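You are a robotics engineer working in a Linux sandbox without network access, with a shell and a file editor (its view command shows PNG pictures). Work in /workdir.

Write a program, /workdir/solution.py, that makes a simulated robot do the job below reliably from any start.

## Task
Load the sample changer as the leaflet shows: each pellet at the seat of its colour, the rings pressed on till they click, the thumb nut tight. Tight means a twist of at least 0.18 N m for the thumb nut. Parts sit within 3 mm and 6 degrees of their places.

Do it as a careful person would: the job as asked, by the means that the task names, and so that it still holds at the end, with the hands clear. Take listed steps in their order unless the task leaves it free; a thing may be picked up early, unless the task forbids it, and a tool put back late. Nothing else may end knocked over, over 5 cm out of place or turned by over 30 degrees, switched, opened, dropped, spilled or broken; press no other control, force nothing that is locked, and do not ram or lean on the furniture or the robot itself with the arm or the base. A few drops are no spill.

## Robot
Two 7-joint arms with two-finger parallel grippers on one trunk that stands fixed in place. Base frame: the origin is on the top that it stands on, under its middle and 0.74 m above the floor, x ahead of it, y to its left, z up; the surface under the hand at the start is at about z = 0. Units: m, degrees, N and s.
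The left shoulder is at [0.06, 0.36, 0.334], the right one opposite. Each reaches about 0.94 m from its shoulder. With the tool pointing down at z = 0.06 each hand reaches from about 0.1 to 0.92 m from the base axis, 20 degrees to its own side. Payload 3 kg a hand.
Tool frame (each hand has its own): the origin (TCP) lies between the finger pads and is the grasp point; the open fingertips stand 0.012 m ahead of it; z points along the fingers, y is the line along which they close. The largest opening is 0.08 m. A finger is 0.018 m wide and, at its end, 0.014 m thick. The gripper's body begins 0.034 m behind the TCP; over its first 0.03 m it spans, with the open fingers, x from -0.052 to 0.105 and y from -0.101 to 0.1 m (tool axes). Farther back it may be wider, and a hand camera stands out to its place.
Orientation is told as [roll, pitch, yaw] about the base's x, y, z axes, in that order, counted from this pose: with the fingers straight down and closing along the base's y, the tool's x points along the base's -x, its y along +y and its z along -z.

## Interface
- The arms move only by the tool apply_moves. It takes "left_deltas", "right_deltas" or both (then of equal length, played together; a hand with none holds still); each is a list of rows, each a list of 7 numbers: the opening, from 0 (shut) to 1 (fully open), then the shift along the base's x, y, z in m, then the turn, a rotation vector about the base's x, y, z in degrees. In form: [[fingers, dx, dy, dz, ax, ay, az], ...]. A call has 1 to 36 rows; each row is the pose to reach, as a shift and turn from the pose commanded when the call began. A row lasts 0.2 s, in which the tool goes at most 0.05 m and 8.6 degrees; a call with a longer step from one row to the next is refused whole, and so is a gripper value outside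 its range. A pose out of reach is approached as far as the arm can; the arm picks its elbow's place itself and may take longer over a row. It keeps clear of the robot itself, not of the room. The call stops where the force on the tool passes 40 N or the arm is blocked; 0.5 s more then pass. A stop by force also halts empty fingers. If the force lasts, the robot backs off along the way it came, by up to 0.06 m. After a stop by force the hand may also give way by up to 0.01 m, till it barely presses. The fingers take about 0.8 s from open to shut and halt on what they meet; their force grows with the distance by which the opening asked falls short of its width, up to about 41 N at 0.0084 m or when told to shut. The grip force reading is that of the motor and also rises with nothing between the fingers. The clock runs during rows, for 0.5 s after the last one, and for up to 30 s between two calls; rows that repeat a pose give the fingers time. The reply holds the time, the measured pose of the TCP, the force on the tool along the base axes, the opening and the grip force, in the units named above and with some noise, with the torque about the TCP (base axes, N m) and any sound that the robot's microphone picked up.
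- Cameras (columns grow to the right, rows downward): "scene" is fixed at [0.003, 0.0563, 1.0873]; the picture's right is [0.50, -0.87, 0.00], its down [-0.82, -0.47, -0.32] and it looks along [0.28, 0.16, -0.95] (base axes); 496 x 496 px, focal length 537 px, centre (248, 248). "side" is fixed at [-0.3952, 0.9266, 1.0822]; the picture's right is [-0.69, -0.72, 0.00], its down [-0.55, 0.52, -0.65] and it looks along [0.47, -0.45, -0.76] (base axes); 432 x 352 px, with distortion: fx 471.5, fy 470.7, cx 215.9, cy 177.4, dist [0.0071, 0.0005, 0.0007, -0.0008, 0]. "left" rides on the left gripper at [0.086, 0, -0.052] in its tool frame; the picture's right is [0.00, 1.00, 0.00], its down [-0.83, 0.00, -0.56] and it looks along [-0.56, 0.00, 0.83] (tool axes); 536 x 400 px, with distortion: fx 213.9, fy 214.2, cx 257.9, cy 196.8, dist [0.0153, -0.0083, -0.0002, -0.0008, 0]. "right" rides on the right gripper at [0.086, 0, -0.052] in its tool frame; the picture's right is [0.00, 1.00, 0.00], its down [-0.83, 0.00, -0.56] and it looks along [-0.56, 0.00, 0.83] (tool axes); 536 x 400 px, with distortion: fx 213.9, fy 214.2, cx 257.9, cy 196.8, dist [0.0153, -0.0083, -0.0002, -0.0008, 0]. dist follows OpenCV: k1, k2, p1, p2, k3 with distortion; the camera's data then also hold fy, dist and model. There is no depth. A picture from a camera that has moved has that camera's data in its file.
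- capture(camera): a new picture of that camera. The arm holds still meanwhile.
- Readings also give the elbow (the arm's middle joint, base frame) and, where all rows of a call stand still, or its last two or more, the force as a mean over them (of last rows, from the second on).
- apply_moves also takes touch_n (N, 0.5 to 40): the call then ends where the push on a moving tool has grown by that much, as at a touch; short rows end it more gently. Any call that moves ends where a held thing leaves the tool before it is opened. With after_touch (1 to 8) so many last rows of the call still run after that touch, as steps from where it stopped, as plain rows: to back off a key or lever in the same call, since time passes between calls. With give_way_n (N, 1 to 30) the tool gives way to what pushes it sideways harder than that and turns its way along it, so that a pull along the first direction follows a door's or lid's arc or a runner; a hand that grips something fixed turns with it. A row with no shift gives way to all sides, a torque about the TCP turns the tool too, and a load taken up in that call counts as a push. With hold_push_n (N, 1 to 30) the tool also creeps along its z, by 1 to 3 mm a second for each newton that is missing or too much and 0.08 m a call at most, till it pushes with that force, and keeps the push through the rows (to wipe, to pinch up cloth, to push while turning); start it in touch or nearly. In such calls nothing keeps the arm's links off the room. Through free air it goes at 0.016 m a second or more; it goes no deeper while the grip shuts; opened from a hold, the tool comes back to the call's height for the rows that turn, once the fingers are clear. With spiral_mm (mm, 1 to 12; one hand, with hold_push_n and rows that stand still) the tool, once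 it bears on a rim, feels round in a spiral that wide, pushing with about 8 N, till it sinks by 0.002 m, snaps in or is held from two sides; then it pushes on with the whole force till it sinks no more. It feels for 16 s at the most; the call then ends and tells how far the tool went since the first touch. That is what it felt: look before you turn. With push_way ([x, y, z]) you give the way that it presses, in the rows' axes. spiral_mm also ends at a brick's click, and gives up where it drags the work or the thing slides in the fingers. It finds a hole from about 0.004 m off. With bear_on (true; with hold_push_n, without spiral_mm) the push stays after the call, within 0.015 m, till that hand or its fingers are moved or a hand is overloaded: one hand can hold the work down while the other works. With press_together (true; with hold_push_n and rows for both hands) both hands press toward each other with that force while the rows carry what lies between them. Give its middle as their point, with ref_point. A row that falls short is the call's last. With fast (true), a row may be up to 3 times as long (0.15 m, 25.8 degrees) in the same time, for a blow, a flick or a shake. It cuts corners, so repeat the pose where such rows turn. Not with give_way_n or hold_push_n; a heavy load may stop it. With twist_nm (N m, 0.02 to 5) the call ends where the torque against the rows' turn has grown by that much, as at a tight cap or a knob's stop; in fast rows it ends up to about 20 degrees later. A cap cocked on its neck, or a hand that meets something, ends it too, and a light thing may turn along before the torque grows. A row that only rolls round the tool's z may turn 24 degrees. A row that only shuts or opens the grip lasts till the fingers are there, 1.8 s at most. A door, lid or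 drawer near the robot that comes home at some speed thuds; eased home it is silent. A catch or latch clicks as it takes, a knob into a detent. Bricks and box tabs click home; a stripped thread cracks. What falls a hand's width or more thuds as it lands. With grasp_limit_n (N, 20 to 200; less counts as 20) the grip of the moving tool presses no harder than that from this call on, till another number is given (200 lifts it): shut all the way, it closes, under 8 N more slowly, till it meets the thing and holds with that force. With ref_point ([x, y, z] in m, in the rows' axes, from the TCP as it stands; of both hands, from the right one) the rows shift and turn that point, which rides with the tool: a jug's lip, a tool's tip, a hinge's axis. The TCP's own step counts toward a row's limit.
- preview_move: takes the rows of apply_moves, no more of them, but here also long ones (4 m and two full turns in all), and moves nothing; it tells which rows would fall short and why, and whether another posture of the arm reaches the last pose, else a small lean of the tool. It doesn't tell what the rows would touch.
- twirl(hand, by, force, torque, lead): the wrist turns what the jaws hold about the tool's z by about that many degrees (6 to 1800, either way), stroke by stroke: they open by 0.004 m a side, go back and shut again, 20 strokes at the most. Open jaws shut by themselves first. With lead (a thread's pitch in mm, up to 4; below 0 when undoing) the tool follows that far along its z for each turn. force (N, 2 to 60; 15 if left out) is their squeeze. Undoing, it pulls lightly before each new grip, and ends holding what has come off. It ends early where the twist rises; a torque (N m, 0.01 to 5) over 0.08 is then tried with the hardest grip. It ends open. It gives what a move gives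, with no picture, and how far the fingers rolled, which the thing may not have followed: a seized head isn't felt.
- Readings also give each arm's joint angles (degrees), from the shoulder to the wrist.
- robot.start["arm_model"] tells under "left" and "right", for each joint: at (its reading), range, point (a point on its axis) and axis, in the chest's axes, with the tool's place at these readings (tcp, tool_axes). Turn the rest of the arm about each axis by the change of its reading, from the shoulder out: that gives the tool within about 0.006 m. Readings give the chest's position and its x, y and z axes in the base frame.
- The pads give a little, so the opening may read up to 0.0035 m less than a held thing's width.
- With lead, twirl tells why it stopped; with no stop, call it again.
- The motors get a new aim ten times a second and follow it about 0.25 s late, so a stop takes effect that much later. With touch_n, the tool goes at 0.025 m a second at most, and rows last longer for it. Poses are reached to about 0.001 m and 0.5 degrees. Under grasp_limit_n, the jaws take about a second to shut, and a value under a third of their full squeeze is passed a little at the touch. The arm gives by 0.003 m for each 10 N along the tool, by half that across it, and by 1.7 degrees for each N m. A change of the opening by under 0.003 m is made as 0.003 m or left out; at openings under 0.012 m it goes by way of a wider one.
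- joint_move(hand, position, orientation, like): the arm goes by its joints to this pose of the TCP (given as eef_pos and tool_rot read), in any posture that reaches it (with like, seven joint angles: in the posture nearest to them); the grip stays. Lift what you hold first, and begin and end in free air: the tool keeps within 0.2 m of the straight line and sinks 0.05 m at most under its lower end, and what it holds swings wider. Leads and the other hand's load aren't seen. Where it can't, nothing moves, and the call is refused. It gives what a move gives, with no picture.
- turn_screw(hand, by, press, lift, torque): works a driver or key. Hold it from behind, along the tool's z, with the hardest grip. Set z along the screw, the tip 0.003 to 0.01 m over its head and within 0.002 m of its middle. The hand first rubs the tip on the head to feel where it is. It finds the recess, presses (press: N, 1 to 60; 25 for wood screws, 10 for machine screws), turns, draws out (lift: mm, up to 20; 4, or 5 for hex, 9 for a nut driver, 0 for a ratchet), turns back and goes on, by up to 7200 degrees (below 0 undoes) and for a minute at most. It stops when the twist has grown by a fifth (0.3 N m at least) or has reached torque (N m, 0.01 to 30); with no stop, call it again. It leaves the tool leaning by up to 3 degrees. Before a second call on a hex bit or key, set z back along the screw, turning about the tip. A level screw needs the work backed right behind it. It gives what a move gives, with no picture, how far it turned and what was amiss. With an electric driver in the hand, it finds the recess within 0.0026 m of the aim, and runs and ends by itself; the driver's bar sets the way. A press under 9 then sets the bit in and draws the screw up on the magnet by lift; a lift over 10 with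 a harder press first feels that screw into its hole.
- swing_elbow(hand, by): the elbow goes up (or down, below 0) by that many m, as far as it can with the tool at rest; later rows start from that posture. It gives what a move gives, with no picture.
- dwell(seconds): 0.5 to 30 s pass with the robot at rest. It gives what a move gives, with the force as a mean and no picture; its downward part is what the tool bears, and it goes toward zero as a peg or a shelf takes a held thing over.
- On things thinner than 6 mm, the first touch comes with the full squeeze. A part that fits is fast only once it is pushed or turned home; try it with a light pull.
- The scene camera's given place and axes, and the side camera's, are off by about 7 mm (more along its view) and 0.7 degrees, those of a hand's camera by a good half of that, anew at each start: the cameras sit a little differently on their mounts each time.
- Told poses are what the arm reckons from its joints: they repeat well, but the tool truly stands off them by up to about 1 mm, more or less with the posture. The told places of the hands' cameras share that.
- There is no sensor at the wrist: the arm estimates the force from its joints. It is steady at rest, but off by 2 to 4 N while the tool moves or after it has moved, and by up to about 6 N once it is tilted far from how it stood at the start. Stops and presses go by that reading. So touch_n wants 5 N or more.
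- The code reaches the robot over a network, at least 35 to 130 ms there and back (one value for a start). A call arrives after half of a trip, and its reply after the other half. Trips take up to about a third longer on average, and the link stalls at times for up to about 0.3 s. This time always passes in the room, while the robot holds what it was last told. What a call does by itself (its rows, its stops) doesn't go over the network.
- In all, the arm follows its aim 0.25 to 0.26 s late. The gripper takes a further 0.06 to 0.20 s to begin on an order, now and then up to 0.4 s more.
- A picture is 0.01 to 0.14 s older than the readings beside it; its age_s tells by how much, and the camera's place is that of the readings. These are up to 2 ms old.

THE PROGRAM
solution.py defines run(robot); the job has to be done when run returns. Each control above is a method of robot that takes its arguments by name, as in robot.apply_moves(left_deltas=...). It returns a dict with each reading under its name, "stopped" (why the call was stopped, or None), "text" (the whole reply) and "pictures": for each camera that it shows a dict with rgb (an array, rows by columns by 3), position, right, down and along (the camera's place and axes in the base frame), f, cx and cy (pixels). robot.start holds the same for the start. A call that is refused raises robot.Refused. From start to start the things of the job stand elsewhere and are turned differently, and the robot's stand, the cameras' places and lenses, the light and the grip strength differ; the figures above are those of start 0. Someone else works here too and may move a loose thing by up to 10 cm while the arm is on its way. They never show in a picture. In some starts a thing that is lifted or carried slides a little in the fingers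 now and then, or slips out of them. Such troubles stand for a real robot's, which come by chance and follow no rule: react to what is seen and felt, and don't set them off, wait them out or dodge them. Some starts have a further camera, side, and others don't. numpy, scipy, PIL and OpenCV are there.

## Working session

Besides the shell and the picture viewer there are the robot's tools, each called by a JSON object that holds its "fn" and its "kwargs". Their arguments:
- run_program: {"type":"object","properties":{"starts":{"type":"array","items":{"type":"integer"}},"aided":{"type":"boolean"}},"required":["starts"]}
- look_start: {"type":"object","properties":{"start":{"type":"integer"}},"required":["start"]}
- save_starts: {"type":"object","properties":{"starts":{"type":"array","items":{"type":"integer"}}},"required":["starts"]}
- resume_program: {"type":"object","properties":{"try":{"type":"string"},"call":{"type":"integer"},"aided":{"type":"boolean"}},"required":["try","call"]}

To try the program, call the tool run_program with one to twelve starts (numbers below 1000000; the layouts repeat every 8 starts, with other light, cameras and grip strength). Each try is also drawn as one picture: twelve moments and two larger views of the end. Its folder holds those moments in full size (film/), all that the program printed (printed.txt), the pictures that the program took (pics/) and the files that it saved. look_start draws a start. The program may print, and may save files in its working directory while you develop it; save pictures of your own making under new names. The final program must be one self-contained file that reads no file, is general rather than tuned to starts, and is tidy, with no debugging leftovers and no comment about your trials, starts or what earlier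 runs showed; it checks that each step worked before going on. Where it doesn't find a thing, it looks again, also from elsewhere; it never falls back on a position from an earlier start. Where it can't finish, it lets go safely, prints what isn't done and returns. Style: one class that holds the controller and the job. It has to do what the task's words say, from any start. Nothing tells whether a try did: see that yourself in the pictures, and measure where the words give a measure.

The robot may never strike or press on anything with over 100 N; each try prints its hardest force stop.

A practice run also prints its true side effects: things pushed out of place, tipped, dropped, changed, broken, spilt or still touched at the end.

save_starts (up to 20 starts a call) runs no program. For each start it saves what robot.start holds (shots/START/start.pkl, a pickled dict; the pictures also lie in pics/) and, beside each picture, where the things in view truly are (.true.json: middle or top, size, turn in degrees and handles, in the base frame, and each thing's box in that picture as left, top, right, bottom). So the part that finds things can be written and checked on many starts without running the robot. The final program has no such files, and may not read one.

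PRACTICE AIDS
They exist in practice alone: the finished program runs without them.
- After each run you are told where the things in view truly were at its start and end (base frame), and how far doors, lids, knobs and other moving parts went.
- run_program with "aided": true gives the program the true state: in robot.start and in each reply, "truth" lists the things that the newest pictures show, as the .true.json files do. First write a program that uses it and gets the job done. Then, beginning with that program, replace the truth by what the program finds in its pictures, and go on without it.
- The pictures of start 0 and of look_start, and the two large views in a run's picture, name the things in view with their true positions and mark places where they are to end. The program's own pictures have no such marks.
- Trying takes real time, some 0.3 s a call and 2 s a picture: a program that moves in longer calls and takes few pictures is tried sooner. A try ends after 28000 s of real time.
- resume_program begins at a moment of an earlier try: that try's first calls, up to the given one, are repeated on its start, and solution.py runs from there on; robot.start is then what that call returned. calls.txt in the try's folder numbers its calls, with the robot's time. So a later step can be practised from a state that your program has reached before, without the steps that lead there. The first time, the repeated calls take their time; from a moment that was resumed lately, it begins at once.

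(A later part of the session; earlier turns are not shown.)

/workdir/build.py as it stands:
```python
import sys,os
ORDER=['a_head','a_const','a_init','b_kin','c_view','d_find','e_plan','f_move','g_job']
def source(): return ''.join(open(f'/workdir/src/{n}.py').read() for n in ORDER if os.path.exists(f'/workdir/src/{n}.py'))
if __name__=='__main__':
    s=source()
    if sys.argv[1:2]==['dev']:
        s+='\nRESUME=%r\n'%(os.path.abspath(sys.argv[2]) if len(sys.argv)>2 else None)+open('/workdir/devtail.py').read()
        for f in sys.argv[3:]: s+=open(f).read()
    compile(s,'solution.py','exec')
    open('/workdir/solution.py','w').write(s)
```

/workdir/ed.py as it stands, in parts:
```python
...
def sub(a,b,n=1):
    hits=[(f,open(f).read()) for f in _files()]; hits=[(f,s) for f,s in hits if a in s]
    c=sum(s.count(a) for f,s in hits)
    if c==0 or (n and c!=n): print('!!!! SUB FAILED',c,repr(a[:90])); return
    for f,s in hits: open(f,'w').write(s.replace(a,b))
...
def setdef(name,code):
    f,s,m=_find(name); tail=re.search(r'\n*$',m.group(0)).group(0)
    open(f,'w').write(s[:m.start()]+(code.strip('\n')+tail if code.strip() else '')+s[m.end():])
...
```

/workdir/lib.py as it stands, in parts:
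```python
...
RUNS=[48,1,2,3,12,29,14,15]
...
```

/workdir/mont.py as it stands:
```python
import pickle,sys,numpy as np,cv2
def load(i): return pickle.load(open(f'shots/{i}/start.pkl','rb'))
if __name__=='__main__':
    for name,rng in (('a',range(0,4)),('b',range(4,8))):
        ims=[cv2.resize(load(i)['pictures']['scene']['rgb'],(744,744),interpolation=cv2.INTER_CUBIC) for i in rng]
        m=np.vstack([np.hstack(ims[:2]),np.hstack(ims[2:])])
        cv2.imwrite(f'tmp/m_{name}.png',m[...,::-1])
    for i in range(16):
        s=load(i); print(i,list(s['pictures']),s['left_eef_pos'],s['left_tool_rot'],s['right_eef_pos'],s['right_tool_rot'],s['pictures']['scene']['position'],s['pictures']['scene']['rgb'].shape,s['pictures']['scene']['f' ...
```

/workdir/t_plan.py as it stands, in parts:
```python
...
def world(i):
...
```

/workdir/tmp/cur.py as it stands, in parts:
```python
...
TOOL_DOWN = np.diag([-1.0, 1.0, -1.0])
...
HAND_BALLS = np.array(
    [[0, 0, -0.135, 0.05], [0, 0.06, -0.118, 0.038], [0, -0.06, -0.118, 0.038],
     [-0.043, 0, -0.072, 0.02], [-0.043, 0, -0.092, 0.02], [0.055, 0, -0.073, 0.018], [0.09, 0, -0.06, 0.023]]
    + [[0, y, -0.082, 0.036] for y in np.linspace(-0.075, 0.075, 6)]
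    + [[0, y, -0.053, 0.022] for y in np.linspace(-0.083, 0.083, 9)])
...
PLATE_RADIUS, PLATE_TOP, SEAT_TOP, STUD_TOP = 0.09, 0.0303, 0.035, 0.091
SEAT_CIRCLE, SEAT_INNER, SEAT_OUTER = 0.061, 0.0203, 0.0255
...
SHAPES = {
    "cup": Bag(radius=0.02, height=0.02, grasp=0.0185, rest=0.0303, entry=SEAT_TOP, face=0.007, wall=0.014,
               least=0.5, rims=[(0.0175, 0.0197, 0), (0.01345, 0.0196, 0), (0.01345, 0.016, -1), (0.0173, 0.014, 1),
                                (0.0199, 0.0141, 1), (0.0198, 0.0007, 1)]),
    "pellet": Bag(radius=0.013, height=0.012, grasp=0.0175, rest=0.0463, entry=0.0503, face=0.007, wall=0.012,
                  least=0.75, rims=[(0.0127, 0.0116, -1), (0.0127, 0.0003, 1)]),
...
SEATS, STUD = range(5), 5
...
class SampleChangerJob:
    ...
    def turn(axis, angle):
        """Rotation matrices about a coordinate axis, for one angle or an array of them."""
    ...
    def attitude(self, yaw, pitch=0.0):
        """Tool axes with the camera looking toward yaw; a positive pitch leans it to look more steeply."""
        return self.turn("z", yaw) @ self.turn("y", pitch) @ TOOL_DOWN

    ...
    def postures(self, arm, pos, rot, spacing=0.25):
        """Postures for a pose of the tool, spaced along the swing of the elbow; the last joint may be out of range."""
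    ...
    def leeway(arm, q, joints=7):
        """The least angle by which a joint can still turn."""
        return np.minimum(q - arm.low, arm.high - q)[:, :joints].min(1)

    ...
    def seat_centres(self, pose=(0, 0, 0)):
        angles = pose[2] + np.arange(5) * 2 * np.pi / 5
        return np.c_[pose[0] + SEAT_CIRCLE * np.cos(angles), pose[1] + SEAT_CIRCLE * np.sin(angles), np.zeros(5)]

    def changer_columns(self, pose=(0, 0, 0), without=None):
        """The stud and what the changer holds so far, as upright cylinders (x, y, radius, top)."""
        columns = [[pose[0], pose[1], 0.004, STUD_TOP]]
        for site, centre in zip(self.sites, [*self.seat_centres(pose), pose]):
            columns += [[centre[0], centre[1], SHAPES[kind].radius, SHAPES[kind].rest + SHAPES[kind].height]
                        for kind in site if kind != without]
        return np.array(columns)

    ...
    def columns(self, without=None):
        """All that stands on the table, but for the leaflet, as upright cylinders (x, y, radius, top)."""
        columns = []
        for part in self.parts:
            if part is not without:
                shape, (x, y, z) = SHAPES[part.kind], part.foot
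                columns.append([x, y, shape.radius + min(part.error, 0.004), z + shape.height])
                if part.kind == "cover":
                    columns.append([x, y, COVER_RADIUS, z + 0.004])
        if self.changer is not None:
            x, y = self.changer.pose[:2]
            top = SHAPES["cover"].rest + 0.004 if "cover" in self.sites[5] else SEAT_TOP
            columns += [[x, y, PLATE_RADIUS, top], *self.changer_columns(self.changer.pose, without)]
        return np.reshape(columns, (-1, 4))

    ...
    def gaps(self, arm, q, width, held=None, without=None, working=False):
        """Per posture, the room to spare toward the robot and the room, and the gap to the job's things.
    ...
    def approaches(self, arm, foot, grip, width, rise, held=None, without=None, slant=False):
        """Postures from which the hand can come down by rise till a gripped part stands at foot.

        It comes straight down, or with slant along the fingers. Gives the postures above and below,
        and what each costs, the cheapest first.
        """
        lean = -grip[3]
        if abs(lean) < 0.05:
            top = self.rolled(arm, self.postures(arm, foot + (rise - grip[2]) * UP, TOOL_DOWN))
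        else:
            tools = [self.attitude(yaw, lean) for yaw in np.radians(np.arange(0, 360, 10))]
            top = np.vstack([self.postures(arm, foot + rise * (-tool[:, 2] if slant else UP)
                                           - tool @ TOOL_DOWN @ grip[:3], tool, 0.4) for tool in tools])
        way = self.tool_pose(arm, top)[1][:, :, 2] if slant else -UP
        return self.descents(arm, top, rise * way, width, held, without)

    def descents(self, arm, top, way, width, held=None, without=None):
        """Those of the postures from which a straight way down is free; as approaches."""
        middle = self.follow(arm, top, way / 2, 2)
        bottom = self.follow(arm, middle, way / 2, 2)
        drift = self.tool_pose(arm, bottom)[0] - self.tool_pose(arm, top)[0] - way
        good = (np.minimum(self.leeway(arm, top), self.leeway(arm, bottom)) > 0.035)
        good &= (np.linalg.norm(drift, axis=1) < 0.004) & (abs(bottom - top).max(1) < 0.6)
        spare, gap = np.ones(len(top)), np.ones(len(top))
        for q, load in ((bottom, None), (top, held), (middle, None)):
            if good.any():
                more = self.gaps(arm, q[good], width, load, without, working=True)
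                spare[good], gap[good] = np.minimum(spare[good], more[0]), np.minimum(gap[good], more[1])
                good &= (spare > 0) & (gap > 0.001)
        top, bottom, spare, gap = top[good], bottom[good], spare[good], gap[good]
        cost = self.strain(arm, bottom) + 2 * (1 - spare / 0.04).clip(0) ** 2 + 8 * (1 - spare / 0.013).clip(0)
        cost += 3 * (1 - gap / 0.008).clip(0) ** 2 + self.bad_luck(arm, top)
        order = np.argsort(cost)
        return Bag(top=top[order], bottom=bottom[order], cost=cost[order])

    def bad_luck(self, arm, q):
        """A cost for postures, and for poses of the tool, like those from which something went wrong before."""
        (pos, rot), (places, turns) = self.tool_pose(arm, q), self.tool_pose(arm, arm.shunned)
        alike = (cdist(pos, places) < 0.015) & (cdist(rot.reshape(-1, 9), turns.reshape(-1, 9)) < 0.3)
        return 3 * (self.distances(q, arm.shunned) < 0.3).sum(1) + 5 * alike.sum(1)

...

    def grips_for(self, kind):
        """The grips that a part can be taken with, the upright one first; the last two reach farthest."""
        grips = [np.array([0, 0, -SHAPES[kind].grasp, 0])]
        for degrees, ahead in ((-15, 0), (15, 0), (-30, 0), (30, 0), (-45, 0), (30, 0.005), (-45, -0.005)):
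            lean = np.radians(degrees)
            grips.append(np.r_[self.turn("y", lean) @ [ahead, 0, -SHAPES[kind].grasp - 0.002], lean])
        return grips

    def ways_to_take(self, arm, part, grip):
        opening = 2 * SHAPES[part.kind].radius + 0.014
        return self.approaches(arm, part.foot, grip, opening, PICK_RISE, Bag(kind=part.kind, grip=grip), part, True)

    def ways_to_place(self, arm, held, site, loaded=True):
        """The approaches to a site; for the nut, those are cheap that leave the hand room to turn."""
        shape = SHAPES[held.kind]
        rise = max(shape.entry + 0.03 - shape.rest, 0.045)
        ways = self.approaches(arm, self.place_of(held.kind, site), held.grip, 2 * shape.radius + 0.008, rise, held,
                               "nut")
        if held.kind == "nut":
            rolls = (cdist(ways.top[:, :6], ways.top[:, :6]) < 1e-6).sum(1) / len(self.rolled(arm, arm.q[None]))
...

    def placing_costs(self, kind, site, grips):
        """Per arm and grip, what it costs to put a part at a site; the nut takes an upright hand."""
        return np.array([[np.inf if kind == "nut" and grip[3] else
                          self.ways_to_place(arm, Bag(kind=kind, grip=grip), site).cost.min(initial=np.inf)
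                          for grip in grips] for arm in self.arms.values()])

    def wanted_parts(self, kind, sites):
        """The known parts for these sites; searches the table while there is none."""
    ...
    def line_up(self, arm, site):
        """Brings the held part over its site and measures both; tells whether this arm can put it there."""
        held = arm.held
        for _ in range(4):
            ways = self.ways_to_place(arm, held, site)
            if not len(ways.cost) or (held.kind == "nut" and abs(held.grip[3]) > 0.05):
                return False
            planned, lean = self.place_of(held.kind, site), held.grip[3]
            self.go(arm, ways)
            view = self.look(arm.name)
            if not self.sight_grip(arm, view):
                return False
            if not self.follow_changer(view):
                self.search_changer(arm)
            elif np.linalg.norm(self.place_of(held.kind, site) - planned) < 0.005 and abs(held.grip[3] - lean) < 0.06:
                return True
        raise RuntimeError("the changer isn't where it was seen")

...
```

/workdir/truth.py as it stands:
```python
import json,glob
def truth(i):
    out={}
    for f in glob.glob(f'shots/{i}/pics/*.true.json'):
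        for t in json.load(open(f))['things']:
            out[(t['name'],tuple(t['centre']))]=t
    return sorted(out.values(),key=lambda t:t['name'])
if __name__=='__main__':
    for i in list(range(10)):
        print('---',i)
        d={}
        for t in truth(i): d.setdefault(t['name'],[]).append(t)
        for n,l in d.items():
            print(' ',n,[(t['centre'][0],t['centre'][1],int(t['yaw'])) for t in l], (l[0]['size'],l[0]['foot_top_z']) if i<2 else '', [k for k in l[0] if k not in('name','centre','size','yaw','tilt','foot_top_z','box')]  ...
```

```bash
cd /workdir && cat t_route.py rt.sh t13.py; cat ed.py | head -60; cat rp.py; cat vw.py
```

```text
from t_plan import *
class Kin:
    Refused=ZeroDivisionError
def kin(J):
    J.legs=0;J.len=0
    def swing(arm,q):
        J.len+=abs(q-arm.q).max();J.legs+=1;arm.q=q;p,r=J.tool_pose(arm,q[None]);arm.pos,arm.rot=p[0],r[0];J.zs.append(p[0,2]);return True
    J.swing=swing;J.zs=[]
    r0=J.route;J.fails=0
    def route(*a):
        r=r0(*a);J.fails+=r is None;return r
    J.route=route
for i in [RUNS[int(a)] for a in sys.argv[1:]] or RUNS:
    J=world(i);kin(J);t0=time.time();out=[]
    J.bare=np.ones(len(J.cells),bool);J.unseen=np.ones(len(J.cells))
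    def look_elsewhere(*a): raise RuntimeError('none')
    J.look_elsewhere=look_elsewhere
    for a in J.arms.values():
        J.swing(a,J.follow(a,a.q[None],(0.34-a.pos[2])*UP)[0])
    for a in J.arms.values(): J.go(a,J.over_changer(a))
    for kind in SHAPES:
        while J.open_sites(kind):
            t=time.time();J.legs=J.fails=0;site=J.open_sites(kind)[0];part=None
            try:
                arm,part,grip,site=J.choose(kind,J.open_sites(kind));lean=grip[3]
                arm.width=2*SHAPES[kind].radius+.014;arm.fingers=arm.width/.08
                J.go(arm,J.ways_on_to(arm,part,grip,site))
                J.parts=[p for p in J.parts if p is not part];arm.held=Bag(kind=kind,grip=grip);arm.fingers=0;arm.width-=.014
                w=J.ways_to_place(arm,arm.held,site);J.zs=[0]
                if len(w.cost) and not(kind=='nut' and lean): J.go(arm,w);r=''
                else: r='RELAY'
                out.append('%s%s%s:%d%s z%.0f %.0fs%s'%(kind[:2],arm.name[0].upper(),'%+d'%np.degrees(lean*1.001) if lean else '',J.legs,'f'*J.fails,100*max(J.zs),time.time()-t,r))
            except RuntimeError as e: out.append('!!%s %s %s'%(kind,e,part and part.foot))
            for a in J.arms.values(): a.held=None
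            J.sites[site].append(kind)
    print('L%d'%(i%8),'%.0fs len %.0f'%(time.time()-t0,J.len),' | '.join(out),flush=True)
export OMP_NUM_THREADS=1 OPENBLAS_NUM_THREADS=1; (python t_route.py 0 1 2 3 > tmp/r1.txt 2>&1 & sleep 1; python t_route.py 4 5 6 7 > tmp/r2.txt 2>&1; wait); cat tmp/r1.txt tmp/r2.txt | cut -c1-${1:-600}
from t_plan import *
i=[r for r in RUNS if r%8==6][0]
J=world(i)
for k in ('cup','pellet'):
    for s in range(5): J.sites[s].append(k)
part=[p for p in J.parts if p.kind=='ring'][0]
J.parts=[p for p in J.parts if p.kind not in('cup','pellet','ring')]
def best(tag):
  out=[]
  for arm in J.arms.values():
   for deg in list(range(-50,-29,5))+list(range(10,36,5)):
    lean=np.radians(deg)
    for side in (0,-.016,.016):
        grip=np.r_[J.turn("y", lean) @ [.005*np.sign(deg), side, -.016 - .003], lean]
        Q=[];Y=[]
        for yaw in range(0,360,5):
            tool=J.attitude(np.radians(yaw),-lean)
            pos=part.foot-tool@TOOL_DOWN@grip[:3]
            P=pos+HAND_BALLS[:,:3]@tool.T
            if (np.linalg.norm(P[:,:2]-[.06,.36],axis=1)-HAND_BALLS[:,3]).min()<.08: continue
            q=J.postures(arm,pos,tool,.4)
            q=q[J.leeway(arm,q)>.035];Q+=list(q);Y+=[yaw]*len(q)
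        if not Q: continue
        Q=np.array(Q);sp,gap=J.gaps(arm,Q,.08 if side else .056,None,part,True)
        k=np.minimum(sp,gap).argmax()
        out.append((min(sp[k],gap[k]),arm.name,deg,side,Y[k],sp[k],gap[k],J.leeway(arm,Q[k:k+1])[0]))
  print(tag)
  for o in sorted(out,reverse=True)[:5]+[max(o for o in out if o[3]==0)]: print('   %.4f %s lean %d side %.3f yaw %d spare %.4f gap %.4f lee %.2f'%o)
best('L6')
c=np.array([.06,.36])
for r,ang,off in ((.125,-12,0),(.12,-30,0),(.115,-30,30)):
    a=np.radians(ang);part.foot[:2]=c+r*np.array([np.cos(a),np.sin(a)]);b=a-np.radians(off);J.changer.pose[:2]=part.foot[:2]+.142*np.array([np.cos(b),np.sin(b)]);best((r,ang,off))
import glob,re
def _files(): return sorted(glob.glob('/workdir/src/*.py'))
def sub(a,b,n=1):
    hits=[(f,open(f).read()) for f in _files()]; hits=[(f,s) for f,s in hits if a in s]
    c=sum(s.count(a) for f,s in hits)
    if c==0 or (n and c!=n): print('!!!! SUB FAILED',c,repr(a[:90])); return
    for f,s in hits: open(f,'w').write(s.replace(a,b))
def _find(name):
    for f in _files():
        s=open(f).read(); m=re.search(r'^(    @staticmethod\n)?    def %s\(.*?(?=^    (?:@|def |# ---)|^def |\Z)'%name,s,re.S|re.M)
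        if m: return f,s,m
    raise KeyError(name)
def setdef(name,code):
    f,s,m=_find(name); tail=re.search(r'\n*$',m.group(0)).group(0)
    open(f,'w').write(s[:m.start()]+(code.strip('\n')+tail if code.strip() else '')+s[m.end():])
def after(name,code):
    f,s,m=_find(name); body=m.group(0); tail=re.search(r'\n*$',body).group(0)
    open(f,'w').write(s[:m.start()]+body.rstrip('\n')+'\n\n'+code.strip('\n')+tail+s[m.end():])
if __name__=='__main__':
    import sys
    for n in sys.argv[1:]: print(_find(n)[2].group(0),end='')
"""replay helpers"""
from lib import *
import re,os
def records(run):
    out=[]
    with open(f'/workdir/runs/{run}/rec.pkl','rb') as f:
        while True:
            try: out.append(pickle.load(f))
            except EOFError: return out
def dec(o):
    if not isinstance(o,dict): return o
    o=dict(o);o['pictures']={k:dict(p,rgb=cv2.imdecode(p['rgb'],1)) for k,p in o.get('pictures',{}).items()};return o
def state(run,n):
    ns=sorted(int(re.findall(r'state(\d+)',f)[0]) for f in glob.glob(f'/workdir/runs/{run}/state*.pkl'))
    m=max([k for k in ns if k<=n] or [ns[0]])
    J=SampleChangerJob.__new__(SampleChangerJob);vars(J).update(pickle.load(open(f'/workdir/runs/{run}/state{m}.pkl','rb')))
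    return J,m
_R={}
def recs(run):
    if run not in _R: _R.clear();_R[run]=records(run)
    return _R[run]
def view_at(run,n,held=None):
    R=recs(run);J,m=state(run,n);J.robot=Bag(start=dec(R[0][2]),Refused=RuntimeError)
    for k in range(max(n-12,0),n+1):
        if isinstance(R[k][2],dict): J.read(R[k][2])
    cam=R[n][1]['camera']
    if held is not None: J.arms[cam].held=held
    return J,J.make_view(cam,dec(R[n][2])['pictures'][cam])
def crop(J,v,im,p,half=70,sc=3):
    c=J.project(v,np.array(p,float)).astype(int);im=np.pad(im,((half*sc,)*2,(half*sc,)*2,(0,0)));return im[c[1]*sc:(c[1]+2*half)*sc,c[0]*sc:(c[0]+2*half)*sc]
from rp import *
run=sys.argv[1];ims=[]
half=int(os.environ.get('H',80));sc=int(os.environ.get('S',3))
for a in sys.argv[2:]:
    n=int(a.split(':')[0]);J,v=view_at(run,n)
    im=up(u8(v,False),sc)
    if ':' in a: p=[float(x) for x in a.split(':')[1].split(',')]
    else: p=v.tool_pos+v.tool_rot[:,2]*.015
    ims.append(lab(crop(J,v,im,p,half,sc).copy(),str(n)))
tile(ims,int(os.environ.get('C',3)),'tmp/a.png')
```

```bash
cd /workdir && cat lib.py; ls runs; ls shots | wc -l; ls shots/6 shots/6/pics; cat show.py
```

```text
import sys;sys.path.insert(0,'/workdir')
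import build,pickle,time,json,glob
open('/workdir/tmp/cur.py','w').write(build.source())
exec(compile(build.source(),'/workdir/tmp/cur.py','exec'))
from show import tile,up,lab
from mont import load
from truth import truth
np.set_printoptions(suppress=True,linewidth=200,precision=4)
RUNS=[48,1,2,3,12,29,14,15]
def job(i):
    return SampleChangerJob(Bag(start=load(i),Refused=RuntimeError))
def start_views(J): return [J.make_view(n,p) for n,p in J.robot.start['pictures'].items()]
def log_views(J,run):
    out=[]
    for l in pickle.load(open(f'/workdir/runs/{run}/log.pkl','rb')):
        J.read(l['state']);v=J.make_view(l['cam'],l['pic']);v.tag=l['tag'];out.append(v)
    return out
def u8(v,mask=True):
    im=v.image.copy()
    if mask: im[...,0]+=60*(1-v.clear)
    return im.clip(0,255).astype(np.uint8)
def line(J,v,im,P,col,sc=1,closed=False):
    P=np.array(P,float)
    uv=J.project(v,P)
    for a,b in zip(uv[:-1],uv[1:]):
        if min(a.min(),b.min())>-50 and abs(a-b).max()<150: cv2.line(im,tuple(int(x) for x in((a+.5)*sc-.5)*16),tuple(int(x) for x in((b+.5)*sc-.5)*16),col,1,cv2.LINE_AA,4)
def poly(P,n=30):
    P=np.array(P,float);return np.vstack([np.linspace(a,b,n) for a,b in zip(P,np.roll(P,-1,0))])
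def draw_room(J,v,im):
    T=J.table;a,b=np.array(TABLE_SIZE)/2
    line(J,v,im,poly([T.centre+T.axes@[x,y,0] for x,y in((a,b),(a,-b),(-a,-b),(-a,b))]),(255,0,0))
    if J.leaflet:
        L=J.leaflet;w,d,h=LEAFLET_SIZE
        line(J,v,im,poly([L.foot+L.axes@p for p in([0,w/2,0],[0,-w/2,0],[d,-w/2,h],[d,w/2,h])]),(0,200,0))
def draw_parts(J,v,im,D,sc=1):
    for p in D:
        P,_=J.part_outline(p.kind,v.pos-p.foot)
        for x in J.project(v,P+p.foot): cv2.circle(im,tuple(int(a) for a in((x+.5)*sc-.5)*16),8,(255,0,0),-1,cv2.LINE_AA,4)
        x=(J.project(v,p.foot+[0,0,.01])*sc).astype(int);cv2.putText(im,'%s %.2f'%(p.kind[:3],p.score),(int(x[0])+10,int(x[1])),0,.4,(255,255,0),1)
002_start1
003_start0
004_start2
005_start2
006_start2
009_start1
009_start12
009_start14
009_start15
009_start2
009_start29
009_start3
009_start48
010_start0
011_start2
012_start2
013_start2
014_start4
014_start5
015_start10
015_start11
015_start6
015_start7
015_start8
015_start9
016_start2
017_start2
018_start6
019_start103
019_start104
019_start105
019_start106
019_start107
019_start108
019_start109
56
shots/6:
pics
start.pkl

shots/6/pics:
000_left.json
000_left.png
000_left.true.json
000_right.json
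000_right.png
000_right.true.json
000_scene.json
000_scene.png
000_scene.true.json
000_side.json
000_side.png
000_side.true.json
import pickle,sys,cv2,numpy as np
def tile(ims,cols,out):
    h=max(i.shape[0] for i in ims);w=max(i.shape[1] for i in ims)
    ims=[np.pad(i,((0,h-i.shape[0]),(0,w-i.shape[1]),(0,0))) for i in ims]
    while len(ims)%cols: ims.append(np.zeros_like(ims[0]))
    cv2.imwrite(out,np.vstack([np.hstack(ims[i:i+cols]) for i in range(0,len(ims),cols)])[...,::-1])
def up(im,s): return cv2.resize(np.ascontiguousarray(im),None,fx=s,fy=s,interpolation=cv2.INTER_CUBIC)
def lab(im,t):
    im=im.copy();cv2.putText(im,str(t),(3,14),0,0.5,(255,255,0),1);return im
def scatter(x,y,c=None,t='',w=420,h=300):
    x=np.array(x,float);y=np.array(y,float);im=np.full((h,w,3),255,np.uint8)
    c=np.zeros(len(x)) if c is None else np.array(c,float)
    col=cv2.applyColorMap(((c-c.min())/(np.ptp(c)+1e-9)*255).astype(np.uint8)[:,None],cv2.COLORMAP_JET)[:,0,::-1]
    X=lambda v:int(45+(v-x.min())/(np.ptp(x)+1e-9)*(w-55));Y=lambda v:int(h-20-(v-y.min())/(np.ptp(y)+1e-9)*(h-40))
    for v in np.linspace(x.min(),x.max(),7): cv2.line(im,(X(v),15),(X(v),h-18),(220,)*3);cv2.putText(im,'%.3g'%v,(X(v)-14,h-4),0,.35,(0,0,0))
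    for v in np.linspace(y.min(),y.max(),7): cv2.line(im,(40,Y(v)),(w,Y(v)),(220,)*3);cv2.putText(im,'%.3g'%v,(0,Y(v)+3),0,.35,(0,0,0))
    for a,b,k in zip(x,y,col): cv2.circle(im,(X(a),Y(b)),2,tuple(int(v) for v in k),-1)
    cv2.putText(im,t+' c[%.3g,%.3g]'%(c.min(),c.max()),(50,12),0,.4,(0,0,0));return im
```

```bash
cd /workdir && cat t_plan.py; grep -n "" runs/018_start6/printed.txt | tail -20; grep -c . runs/018_start6/log.txt; ls runs/018_start6 | head -30; grep -n "ring" runs/015_start6/printed.txt | head
```

```text
from lib import *
import os
GT=pickle.load(open('tmp/gt.pkl','rb'))
def world(i):
    f=f'tmp/w{i}.pkl';J=job(i)
    if not os.path.exists(f):
        V=start_views(J)+log_views(J,f'009_start{i}');J.find_wall(V);J.find_leaflet(V)
        J.changer=[s for s in (J.spot_changer(v) for v in V if v.name in HANDS) if s][0];J.changer.pose[3]=0
        pickle.dump((J.table,J.leaflet,J.changer,J.cells),open(f,'wb'))
    J.table,J.leaflet,J.changer,J.cells=pickle.load(open(f,'rb'));J.seen=np.ones(len(J.cells))
    J.parts=[Bag(kind=k,colour=c or 'x',foot=np.r_[p,CARD_TOP*(k=='pellet')],error=.002,missed=0,score=.2) for k,c,p in GT[i%8]]
    return J
if __name__=='__main__':
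  for i in RUNS:
    J=world(i);t=time.time();print('--',i)
    def f(a): return '%.1f'%a.cost[0] if len(a.cost) else '-'
    for kind in('cup','pellet','ring','spacer','cover','nut'):
        sh=SHAPES[kind];grip=np.array([0,0,-sh.grasp,0]);held=Bag(kind=kind,grip=grip)
        s=kind+' pick '+' '.join('/'.join(f(J.approaches(a,p.foot,grip,2*sh.radius+.014,.055,without=p)) for a in J.arms.values()) for p in J.parts if p.kind==kind)
        C=J.seat_centres(J.changer.pose) if kind in('cup','pellet','ring') else [np.r_[J.changer.pose[:2],0]]
        s+='  place '+' '.join('/'.join(f(J.approaches(a,c+sh.rest*UP,grip,2*sh.radius+.008,.038 if len(C)>1 else STUD_TOP+.03-sh.rest,held)) for a in J.arms.values()) for c in C)
        for k in (range(5) if len(C)>1 else [5]): J.sites[k].append(kind)
        print(s)
    print(round(time.time()-t,1))
pics
23:Giving up: too many setbacks. Not done: 1 x ring, 1 x spacer, 1 x cover, 1 x nut, tightening the nut.grep: runs/018_start6/printed.txt: No such file or directory
grep: runs/018_start6/log.txt: No such file or directory
```

{"fn": "look_start", "kwargs": {"start": 6}}

```text
time: 0.0
left_eef_pos: [0.3906, 0.5463, 0.2541]
left_tool_rot: [0.0, 0.0, 0.0]
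left_ft_force: [0.0, 0.0, 0.0]
left_torque: [0.0, 0.0, 0.0]
left_gripper_width: 0.08
left_grasp_force: 0.0
left_joint angles: [-29.7, -23.2, 0.3, 155.3, 0.1, 48.0, -29.5]
left_elbow: [0.018, 0.336, 0.6571]
right_eef_pos: [0.535, 0.0893, 0.2839]
right_tool_rot: [0.0, 0.0, 0.0]
right_ft_force: [0.0, 0.0, 0.0]
right_torque: [0.0, 0.0, 0.0]
right_gripper_width: 0.08
right_grasp_force: 0.1
right_joint angles: [38.7, 20.7, 5.4, 97.7, -2.2, 61.6, 44.8]
right_elbow: [0.2019, -0.2363, 0.6012]
chest position: [0.0001, 0.0001, 0.3341]
chest axes: [[1.0, 0.0, 0.0], [0.0, 1.0, 0.0], [0.0, 0.0, 1.0]]
pictures: runs/020_start6/pics/000_scene.png, runs/020_start6/pics/000_right.png, runs/020_start6/pics/000_left.png, runs/020_start6/pics/000_side.png
```

View /workdir/runs/020_start6/pics/000_scene.png

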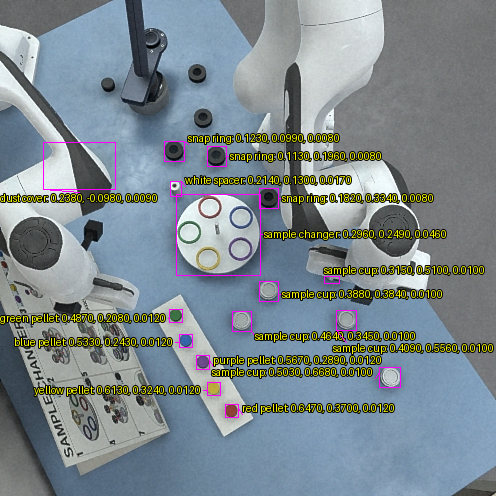

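View /workdir/runs/020_start6/pics/000_side.png

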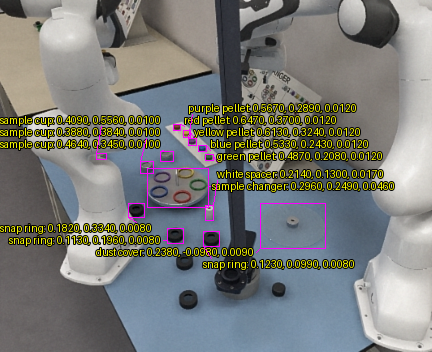

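```bash
cd /workdir && export OMP_NUM_THREADS=1 && time python t13.py; python - <<'E'
import pickle
GT=pickle.load(open('/workdir/tmp/gt.pkl','rb'))
for x in GT[6]: print(x)
print(pickle.load(open('/workdir/tmp/w14.pkl','rb'))[2] if 0 else '')
E
```

```text
L6
   -0.0025 right lean 25 side 0.016 yaw 190 spare -0.0009 gap -0.0025 lee 0.57
   -0.0025 left lean 25 side 0.016 yaw 190 spare -0.0000 gap -0.0025 lee 0.17
   -0.0028 right lean 20 side 0.000 yaw 195 spare -0.0010 gap -0.0028 lee 0.34
   -0.0028 left lean 20 side 0.000 yaw 195 spare -0.0010 gap -0.0028 lee 0.04
   -0.0044 left lean 30 side 0.016 yaw 185 spare 0.0085 gap -0.0044 lee 0.04
   -0.0028 right lean 20 side 0.000 yaw 195 spare -0.0010 gap -0.0028 lee 0.34
(0.125, -12, 0)
   -0.0056 right lean 15 side -0.016 yaw 175 spare -0.0056 gap -0.0049 lee 0.49
   -0.0056 left lean 15 side -0.016 yaw 175 spare -0.0056 gap -0.0049 lee 0.13
   -0.0070 left lean 15 side 0.000 yaw 205 spare -0.0062 gap -0.0070 lee 0.14
   -0.0070 right lean 15 side 0.000 yaw 205 spare -0.0062 gap -0.0070 lee 0.39
   -0.0076 left lean 15 side 0.016 yaw 155 spare -0.0034 gap -0.0076 lee 0.04
   -0.0070 left lean 15 side 0.000 yaw 205 spare -0.0062 gap -0.0070 lee 0.14
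(0.12, -30, 0)
   -0.0077 right lean 15 side 0.016 yaw 135 spare -0.0076 gap -0.0077 lee 0.35
   -0.0077 left lean 15 side 0.016 yaw 135 spare -0.0076 gap -0.0077 lee 0.14
   -0.0078 right lean 15 side -0.016 yaw 185 spare -0.0078 gap -0.0043 lee 0.55
   -0.0078 left lean 15 side -0.016 yaw 185 spare -0.0078 gap -0.0043 lee 0.18
   -0.0091 right lean 10 side 0.016 yaw 125 spare -0.0091 gap -0.0090 lee 0.90
   -0.0104 right lean 15 side 0.000 yaw 185 spare -0.0104 gap -0.0043 lee 0.72
(0.115, -30, 30)
   -0.0076 left lean 25 side 0.016 yaw 160 spare -0.0065 gap -0.0076 lee 0.18
   -0.0076 right lean 25 side 0.016 yaw 160 spare -0.0065 gap -0.0076 lee 0.23
   -0.0101 right lean 15 side 0.016 yaw 120 spare -0.0099 gap -0.0101 lee 0.90
   -0.0101 left lean 15 side 0.016 yaw 120 spare -0.0099 gap -0.0101 lee 0.13
   -0.0105 left lean 15 side -0.016 yaw 170 spare -0.0105 gap -0.0100 lee 0.04
   -0.0113 right lean 20 side 0.000 yaw 170 spare -0.0113 gap -0.0109 lee 0.88
('pellet', 'blue', array([0.533, 0.243]))
('cover', None, array([ 0.238, -0.098]))
('pellet', 'green', array([0.487, 0.208]))
('pellet', 'purple', array([0.567, 0.289]))
('pellet', 'red', array([0.647, 0.37 ]))
('cup', None, array([0.464, 0.345]))
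('cup', None, array([0.388, 0.384]))
('cup', None, array([0.315, 0.51 ]))
('cup', None, array([0.409, 0.556]))
('cup', None, array([0.503, 0.668]))
('ring', None, array([0.182, 0.334]))
('ring', None, array([0.113, 0.196]))
('ring', None, array([0.123, 0.099]))
('spacer', None, array([0.214, 0.13 ]))
('pellet', 'yellow', array([0.613, 0.324]))
('ring', None, array([-0.07927518,  0.08765049]))
('ring', None, array([0.03072348, 0.13352133]))
('nut', None, array([-0.00252925, -0.10849884]))

real	0m10.756s
user	0m10.115s
sys	0m0.221s
```

```bash
cd /workdir && export OMP_NUM_THREADS=1 && cat > e5.py <<'E'
from ed import *
sub('''            top = SHAPES["cover"].rest + 0.004 if "cover" in self.sites[5] else SEAT_TOP
            columns += [[x, y, PLATE_RADIUS, top], *self.changer_columns(self.changer.pose, without)]
''','''            top = SHAPES["cover"].rest + 0.004 if "cover" in self.sites[STUD] else PLATE_TOP
            columns += [[x, y, PLATE_RADIUS, top], *self.changer_columns(self.changer.pose, without)]
            columns += [[x, y, SEAT_OUTER, SEAT_TOP] for x, y, _ in self.seat_centres(self.changer.pose)]
''')
E
python e5.py
cat > t19.py <<'E'
from t_plan import *
i=[r for r in RUNS if r%8==6][0]
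J=world(i)
for k in ('cup','pellet'):
    for s in range(5): J.sites[s].append(k)
part=[p for p in J.parts if p.kind=='ring'][0]
J.parts=[p for p in J.parts if p.kind not in('cup','pellet','ring')]
def best(tag):
  print(tag)
  for ahead,rais in ((.005,.003),(.009,.003),(.012,.002),(.012,.004),(.015,.003)):
   out=[]
   for arm in J.arms.values():
    for deg in list(range(-50,-29,5))+list(range(0,36,5)):
        lean=np.radians(deg)
        grip=np.r_[J.turn("y", lean) @ [ahead*(1 if deg>=0 else -1), 0, -.016 - rais], lean]
        Q=[];Y=[]
        for yaw in range(0,360,5):
            tool=J.attitude(np.radians(yaw),-lean)
            pos=part.foot-tool@TOOL_DOWN@grip[:3]
            P=pos+HAND_BALLS[:,:3]@tool.T
            if (np.linalg.norm(P[:,:2]-[.06,.36],axis=1)-HAND_BALLS[:,3]).min()<.08: continue
            q=J.postures(arm,pos,tool,.4)
            q=q[J.leeway(arm,q)>.035];Q+=list(q);Y+=[yaw]*len(q)
        if not Q: continue
        Q=np.array(Q);sp,gap=J.gaps(arm,Q,.056,None,part,True)
        k=np.minimum(sp,gap).argmax()
        out.append((min(sp[k],gap[k]),arm.name,deg,Y[k],sp[k],gap[k],J.leeway(arm,Q[k:k+1])[0]))
   print(' ',ahead,rais,' | '.join('%.1f %s l%d y%d s%.1f g%.1f'%(o[0]*1e3,o[1][0],o[2],o[3],o[4]*1e3,o[5]*1e3) for o in sorted(out,reverse=True)[:6:2]))
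best('L6')
c=np.array([.06,.36])
for r,ang,off in ((.125,-12,0),(.12,-30,0),(.115,-30,30),(.11,10,60)):
    a=np.radians(ang);part.foot[:2]=c+r*np.array([np.cos(a),np.sin(a)]);b=a-np.radians(off);J.changer.pose[:2]=part.foot[:2]+.142*np.array([np.cos(b),np.sin(b)]);best((r,ang,off))
E
time python t19.py
python - <<'E'
import pickle,numpy as np
GT=pickle.load(open('/workdir/tmp/gt.pkl','rb'))
for L in range(8):
    d=sorted((min(np.hypot(p[0]-.06,abs(p[1])-.36),9),k) for k,c,p in GT[L])[:2]
    s=sorted((np.hypot(*p),k) for k,c,p in GT[L])[:2]
    print(L,[(round(a,3),k) for a,k in d],[(round(a,3),k) for a,k in s])
E
```

```text
L6
  0.005 0.003 -2.8 r l20 y195 s-1.0 g-2.8 | -6.3 r l15 y200 s-6.3 g-2.9 | -7.3 r l25 y195 s-0.2 g-7.3
  0.009 0.003 -3.8 r l15 y195 s-3.8 g-1.7 | -3.9 r l20 y190 s2.2 g-3.9 | -8.4 r l10 y135 s-8.4 g-3.7
  0.012 0.002 -1.6 r l15 y190 s-1.6 g0.1 | -4.2 r l20 y190 s4.9 g-4.2 | -6.1 r l10 y135 s-6.1 g-2.1
  0.012 0.004 -1.6 r l15 y190 s-1.6 g1.2 | -3.1 r l20 y190 s5.0 g-3.1 | -6.1 r l10 y135 s-6.1 g-1.0
  0.015 0.003 -1.8 r l15 y190 s1.2 g-1.8 | -3.7 r l10 y135 s-3.7 g0.4 | -5.9 r l20 y190 s7.7 g-5.9
(0.125, -12, 0)
  0.005 0.003 -7.0 l l15 y205 s-6.2 g-7.0 | -8.7 l l20 y210 s-8.7 g-7.8 | -11.5 l l10 y200 s-11.5 g-9.4
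  0.009 0.003 -4.7 l l15 y205 s-2.2 g-4.7 | -8.1 r l20 y210 s-5.1 g-8.1 | -8.4 r l10 y200 s-8.4 g-8.3
  0.012 0.002 -3.0 l l15 y205 s0.2 g-3.0 | -6.2 r l10 y205 s-6.2 g-2.1 | -9.7 r l20 y170 s4.9 g-9.7
  0.012 0.004 -2.6 l l15 y205 s0.2 g-2.6 | -6.2 r l10 y205 s-6.2 g-0.9 | -7.7 r l20 y170 s5.0 g-7.7
  0.015 0.003 -1.9 r l15 y165 s0.8 g-1.9 | -3.2 l l10 y205 s-3.2 g-0.6 | -8.0 l l35 y220 s-6.5 g-8.0
(0.12, -30, 0)
  0.005 0.003 -8.7 r l20 y175 s-5.9 g-8.7 | -10.4 r l15 y185 s-10.4 g0.4 | -15.2 r l25 y105 s-15.2 g-10.8
  0.009 0.003 -7.4 r l15 y185 s-7.4 g0.1 | -8.6 r l20 y190 s-8.6 g-8.6 | -11.7 r l25 y105 s-11.7 g-11.4
  0.012 0.002 -5.0 l l15 y185 s-5.0 g-2.3 | -9.2 l l20 y195 s-9.2 g-5.2 | -10.2 r l25 y195 s-9.3 g-10.2
  0.012 0.004 -5.0 r l15 y185 s-5.0 g-1.9 | -7.6 r l20 y190 s-5.7 g-7.6 | -9.5 l l25 y195 s-9.0 g-9.5
  0.015 0.003 -4.1 r l15 y190 s-4.1 g0.4 | -6.4 r l20 y195 s-6.4 g-4.1 | -8.1 r l10 y185 s-8.1 g1.2
(0.115, -30, 30)
  0.005 0.003 -10.8 l l25 y165 s-4.6 g-10.8 | -10.9 r l20 y125 s-10.9 g-8.7 | -14.6 r l30 y165 s-2.2 g-14.6
  0.009 0.003 -8.7 r l20 y125 s-7.4 g-8.7 | -11.9 r l35 y185 s-10.6 g-11.9 | -12.4 r l15 y185 s-12.4 g-10.1
  0.012 0.002 -9.7 r l20 y120 s-4.5 g-9.7 | -9.7 r l35 y185 s-8.0 g-9.7 | -10.6 r l15 y120 s-10.6 g-6.6
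  0.012 0.004 -7.7 r l20 y120 s-4.5 g-7.7 | -8.7 r l35 y185 s-7.6 g-8.7 | -10.0 r l15 y185 s-10.0 g-9.1
  0.015 0.003 -7.4 r l35 y185 s-5.0 g-7.4 | -7.8 l l20 y190 s-7.8 g-7.1 | -7.9 l l25 y190 s-7.9 g-4.8
(0.11, 10, 60)
  0.005 0.003 -9.8 l l25 y210 s-9.8 g-8.6 | -10.0 l l35 y210 s-10.0 g-6.5 | -12.8 r l30 y175 s-6.9 g-12.8
  0.009 0.003 -5.8 l l25 y210 s-5.8 g-5.4 | -6.5 l l35 y210 s-6.1 g-6.5 | -12.1 l l20 y220 s-12.1 g3.3
  0.012 0.002 -3.1 l l30 y210 s-3.1 g-2.3 | -7.5 l l35 y210 s-3.3 g-7.5 | -9.9 r l20 y175 s-9.9 g-9.7
  0.012 0.004 -2.8 l l30 y210 s-2.8 g-0.9 | -5.5 l l35 y210 s-3.0 g-5.5 | -9.9 r l20 y175 s-9.9 g-8.1
  0.015 0.003 -0.0 l l30 y210 s-0.0 g0.4 | -6.5 l l35 y215 s-3.2 g-6.5 | -9.9 l l-50 y45 s-9.9 g-4.8
0 [(np.float64(0.139), 'cup'), (np.float64(0.16), 'ring')] [(np.float64(0.097), 'ring'), (np.float64(0.184), 'ring')]
1 [(np.float64(0.167), 'cup'), (np.float64(0.171), 'cup')] [(np.float64(0.09), 'cup'), (np.float64(0.141), 'cup')]
2 [(np.float64(0.172), 'ring'), (np.float64(0.22), 'cup')] [(np.float64(0.097), 'ring'), (np.float64(0.114), 'nut')]
3 [(np.float64(0.146), 'ring'), (np.float64(0.216), 'ring')] [(np.float64(0.085), 'ring'), (np.float64(0.107), 'nut')]
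4 [(np.float64(0.157), 'ring'), (np.float64(0.16), 'ring')] [(np.float64(0.111), 'nut'), (np.float64(0.112), 'ring')]
5 [(np.float64(0.147), 'cup'), (np.float64(0.196), 'cup')] [(np.float64(0.105), 'cup'), (np.float64(0.108), 'cup')]
6 [(np.float64(0.125), 'ring'), (np.float64(0.172), 'ring')] [(np.float64(0.109), 'nut'), (np.float64(0.118), 'ring')]
7 [(np.float64(0.14), 'ring'), (np.float64(0.196), 'cup')] [(np.float64(0.1), 'ring'), (np.float64(0.128), 'ring')]
real	0m23.252s
user	0m22.760s
sys	0m0.175s
```

```bash
cd /workdir && export OMP_NUM_THREADS=1 && sed -e 's/for ahead,rais in .*:/for ahead,rais in ((.008,.016),(.013,.016)):/; s/list(range(0,36,5))/list(range(0,51,5))/; s/range(-50,-29,5)/range(-60,-29,5)/' t19.py > t20.py && python t20.py; echo EMPTY;  sed -e 's/for ahead,rais in .*:/for ahead,rais in ((.005,.003),(.012,.003)):/; s/for k in (.cup.,.pellet.)/for k in ()/' t19.py > t21.py && python t21.py
```

```text
L6
  0.008 0.016 2.6 r l20 y195 s2.6 g4.5 | 1.5 r l25 y195 s5.0 g1.5 | -1.8 r l30 y195 s5.1 g-1.8
  0.013 0.016 3.7 r l20 y190 s6.8 g3.7 | 1.1 l l15 y135 s1.1 g2.6 | -0.2 l l25 y190 s13.1 g-0.2
(0.125, -12, 0)
  0.008 0.016 -2.5 r l20 y165 s1.9 g-2.5 | -2.7 l l15 y205 s-2.7 g0.9 | -4.1 l l25 y210 s-3.8 g-4.1
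  0.013 0.016 1.7 r l15 y205 s1.7 g3.3 | 0.9 r l20 y210 s0.9 g2.3 | -2.5 r l25 y215 s-2.5 g0.1
(0.12, -30, 0)
  0.008 0.016 -4.1 r l20 y185 s-4.1 g-0.2 | -5.0 r l25 y145 s3.0 g-5.0 | -7.3 r l15 y185 s-7.3 g5.8
  0.013 0.016 -0.6 r l20 y145 s2.0 g-0.6 | -3.4 r l15 y185 s-3.4 g2.7 | -4.9 r l25 y190 s-2.7 g-4.9
(0.115, -30, 30)
  0.008 0.016 -0.6 r l25 y170 s-0.6 g-0.3 | -2.4 r l30 y170 s0.1 g-2.4 | -4.9 r l35 y170 s-0.0 g-4.9
  0.013 0.016 -0.3 r l25 y170 s4.0 g-0.3 | -2.3 r l30 y180 s-1.2 g-2.3 | -2.6 r l20 y180 s-2.6 g1.5
(0.11, 10, 60)
  0.008 0.016 -1.6 l l30 y205 s-1.6 g0.0 | -4.9 r l35 y180 s-4.8 g-4.9 | -5.6 r l25 y175 s-5.6 g-1.6
  0.013 0.016 2.7 l l30 y205 s3.4 g2.7 | -0.7 l l25 y195 s-0.7 g-0.3 | -4.9 r l35 y180 s6.2 g-4.9
EMPTY
L6
  0.005 0.003 -0.6 r l25 y195 s-0.2 g-0.6 | -0.9 l l30 y195 s-0.3 g-0.9 | -1.0 r l20 y195 s-1.0 g2.8
  0.012 0.003 -0.6 r l15 y135 s-0.6 g0.4 | -0.9 r l20 y195 s5.1 g-0.9 | -1.6 r l25 y195 s6.7 g-1.6
(0.125, -12, 0)
  0.005 0.003 -5.9 l l15 y135 s-5.9 g-4.3 | -8.7 l l20 y210 s-8.7 g-7.8 | -9.2 l l-45 y30 s-9.2 g-8.5
  0.012 0.003 0.2 r l15 y205 s0.2 g0.4 | -5.8 r l10 y135 s-5.8 g4.5 | -6.0 l l-40 y35 s-6.0 g-0.6
(0.12, -30, 0)
  0.005 0.003 -8.7 r l20 y175 s-5.9 g-8.7 | -10.4 r l15 y185 s-10.4 g0.4 | -11.8 r l-45 y5 s-11.8 g-10.8
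  0.012 0.003 -5.0 l l15 y185 s-5.0 g0.4 | -8.6 r l20 y190 s-5.9 g-8.6 | -9.5 r l-45 y285 s-9.5 g-6.9
(0.115, -30, 30)
  0.005 0.003 -5.1 r l25 y170 s-5.1 g-1.7 | -5.2 r l30 y170 s-5.2 g-2.1 | -6.5 r l35 y170 s-5.4 g-6.5
  0.012 0.003 -0.2 l l25 y170 s1.8 g-0.2 | -1.0 r l30 y170 s1.5 g-1.0 | -4.5 r l20 y180 s-4.5 g0.2
(0.11, 10, 60)
  0.005 0.003 -2.5 r l30 y190 s-2.5 g-1.6 | -6.5 r l35 y185 s-1.2 g-6.5 | -9.7 l l25 y205 s-9.7 g0.7
  0.012 0.003 -0.5 l l30 y205 s0.0 g-0.5 | -2.8 r l25 y190 s-2.8 g-1.1 | -6.5 r l35 y180 s2.8 g-6.5
```

```bash
cd /workdir && export OMP_NUM_THREADS=1 && cat > e6.py <<'E'
from ed import *
setdef('grips_for','''
    def grips_for(self, kind):
        """The grips that a part can be taken with: the upright one first, last those with the pads' edges."""
        shape = SHAPES[kind]
        grips = [(0, 0, shape.grasp)]
        grips += [(degrees, 0, shape.grasp + 0.002) for degrees in (-15, 15, -30, 30, -45)]
        grips += [(30, 0.005, shape.grasp + 0.002), (-45, -0.005, shape.grasp + 0.002)]
        grips += [(degrees, 0.014, shape.wall + 0.004) for degrees in (12, 17, 24)]
        return [np.r_[self.turn("y", np.radians(degrees)) @ [ahead, 0, -height], np.radians(degrees)]
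                for degrees, ahead, height in grips]

    def off_centre(self, grip):
        """Whether the pads hold a part only with their edges."""
        return abs((grip[:3] @ self.turn("y", grip[3]))[0]) > 0.009

    def fit_to_place(self, kind, grip):
        """Whether a grip will do to put a part in its place; the nut takes an upright hand."""
        return not self.off_centre(grip) and (kind != "nut" or abs(grip[3]) < 0.05)
''')
setdef('placing_costs','''
    def placing_costs(self, kind, site, grips):
        """Per arm and grip, what it costs to put a part at a site."""
        return np.array([[self.ways_to_place(arm, Bag(kind=kind, grip=grip), site).cost.min(initial=np.inf)
                          if self.fit_to_place(kind, grip) else np.inf for grip in grips]
                         for arm in self.arms.values()])
''')
sub('''if not len(ways.cost) or (held.kind == "nut" and abs(held.grip[3]) > 0.05):''','''if not len(ways.cost) or not self.fit_to_place(held.kind, held.grip):''')
sub('''            tools = [self.attitude(yaw, lean) for yaw in np.radians(np.arange(0, 360, 10))]
''','''            yaws = np.radians(np.arange(0, 360, 4 if self.off_centre(grip) else 10))
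            tools = [self.attitude(yaw, lean) for yaw in yaws]
''')
sub('good &= (spare > 0) & (gap > 0.001)','good &= (spare > -0.003) & (gap > 0.0005)')
E
python e6.py; cat > t22.py <<'E'
from t_plan import *
i=[r for r in RUNS if r%8==6][0]
J=world(i)
for k in ('cup','pellet'):
    for s in range(5): J.sites[s].append(k)
part=[p for p in J.parts if p.kind=='ring'][0]
J.parts=[p for p in J.parts if p.kind not in('cup','pellet','ring')]
def best(tag):
  out=[]
  for g in J.grips_for('ring'):
    for arm in J.arms.values():
        t=time.time();w=J.ways_to_take(arm,part,g)
        if len(w.cost):
            sp,gap=J.gaps(arm,w.bottom[:1],.056,None,part,True)
            out.append('%s%d n%d c%.1f s%.1f g%.1f %.1fs'%(arm.name[0],np.degrees(g[3]*1.001),len(w.cost),w.cost[0],sp[0]*1e3,gap[0]*1e3,time.time()-t))
  print(tag,' | '.join(out))
best('L6')
c=np.array([.06,.36])
for r,ang,off in ((.125,-12,0),(.12,-30,0),(.115,-30,30),(.11,10,60),(.13,-30,0),(.135,-30,0),(.14,-30,0)):
    a=np.radians(ang);part.foot[:2]=c+r*np.array([np.cos(a),np.sin(a)]);b=a-np.radians(off);J.changer.pose[:2]=part.foot[:2]+.142*np.array([np.cos(b),np.sin(b)]);best((r,ang,off))
E
time python t22.py
```

```text
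L6 l17 n6 c12.8 s1.4 g0.9 0.1s | r17 n6 c11.1 s2.6 g0.5 0.2s
(0.125, -12, 0) 
(0.12, -30, 0) l17 n2 c17.4 s-2.3 g0.7 0.1s
(0.115, -30, 30) 
(0.11, 10, 60) 
(0.13, -30, 0) l12 n4 c13.3 s0.4 g4.6 0.1s | r12 n7 c10.1 s1.0 g3.9 0.2s | l17 n4 c12.6 s3.0 g1.5 0.1s
(0.135, -30, 0) l12 n9 c9.6 s5.6 g5.6 0.1s | r12 n15 c7.2 s5.1 g3.9 0.3s | l17 n10 c9.6 s6.9 g1.3 0.1s | r17 n8 c10.7 s1.0 g2.6 0.2s
(0.14, -30, 0) l15 n2 c17.4 s-2.0 g2.5 0.1s | l12 n15 c6.5 s9.5 g5.6 0.1s | r12 n22 c4.3 s9.2 g3.9 0.3s | l17 n17 c6.7 s10.9 g1.2 0.1s | r17 n16 c7.9 s5.0 g2.6 0.2s
real	0m18.179s
user	0m17.513s
sys	0m0.367s
```

```bash
cd /workdir && export OMP_NUM_THREADS=1 && cat > e7.py <<'E'
from ed import *
sub('good &= (spare > -0.003) & (gap > 0.0005)','good &= (spare > -thrift) & (gap > 0.001 - thrift)')
sub('''    def descents(self, arm, top, way, width, held=None, without=None):
        """Those of the postures from which a straight way down is free; as approaches."""''','''    def descents(self, arm, top, way, width, held=None, without=None, thrift=0.0):
        """Those of the postures from which a straight way down is free; as approaches.

        As a last resort, the margins may be cut by thrift.
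        """''')
sub('''return self.descents(arm, top, rise * way, width, held, without)''','''return self.descents(arm, top, rise * way, width, held, without, 0.003 * slant)''')
sub('''        cost += 3 * (1 - gap / 0.008).clip(0) ** 2 + self.bad_luck(arm, top)
''','''        cost += 3 * (1 - gap / 0.008).clip(0) ** 2 + 3000 * (0.001 - gap).clip(0) + self.bad_luck(arm, top)
''')
sub('for degrees in (12, 17, 24)]','for degrees in (12, 17, 23)]')
E
python e7.py; python t22.py; python build.py dev
```

```text
L6 l12 n1 c25.7 s-2.7 g-1.3 0.1s | r12 n7 c24.0 s-2.6 g0.1 0.2s | l17 n11 c12.8 s1.9 g1.7 0.1s | r17 n6 c12.6 s2.6 g0.5 0.2s
(0.125, -12, 0) l17 n2 c21.9 s3.3 g-1.4 0.1s
(0.12, -30, 0) l17 n2 c18.3 s-2.3 g0.7 0.1s | r17 n8 c22.3 s-2.5 g-1.2 0.3s
(0.115, -30, 30) 
(0.11, 10, 60) 
(0.13, -30, 0) l12 n8 c13.3 s0.4 g4.6 0.1s | r12 n21 c10.1 s1.0 g3.9 0.2s | l17 n18 c12.6 s3.0 g1.5 0.1s | r17 n16 c15.6 s7.0 g-1.2 0.2s
(0.135, -30, 0) l15 n3 c24.2 s-0.6 g-0.9 0.0s | l12 n15 c9.6 s5.6 g5.6 0.1s | r12 n29 c7.2 s5.1 g3.9 0.3s | l17 n23 c9.6 s6.9 g1.3 0.1s | r17 n24 c10.7 s1.0 g2.6 0.2s
(0.14, -30, 0) l15 n5 c17.4 s-2.0 g2.5 0.1s | l12 n25 c6.5 s9.5 g5.6 0.1s | r12 n36 c4.3 s9.2 g3.9 0.3s | l17 n28 c6.7 s10.9 g1.2 0.1s | r17 n33 c7.9 s5.0 g2.6 0.2s
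```

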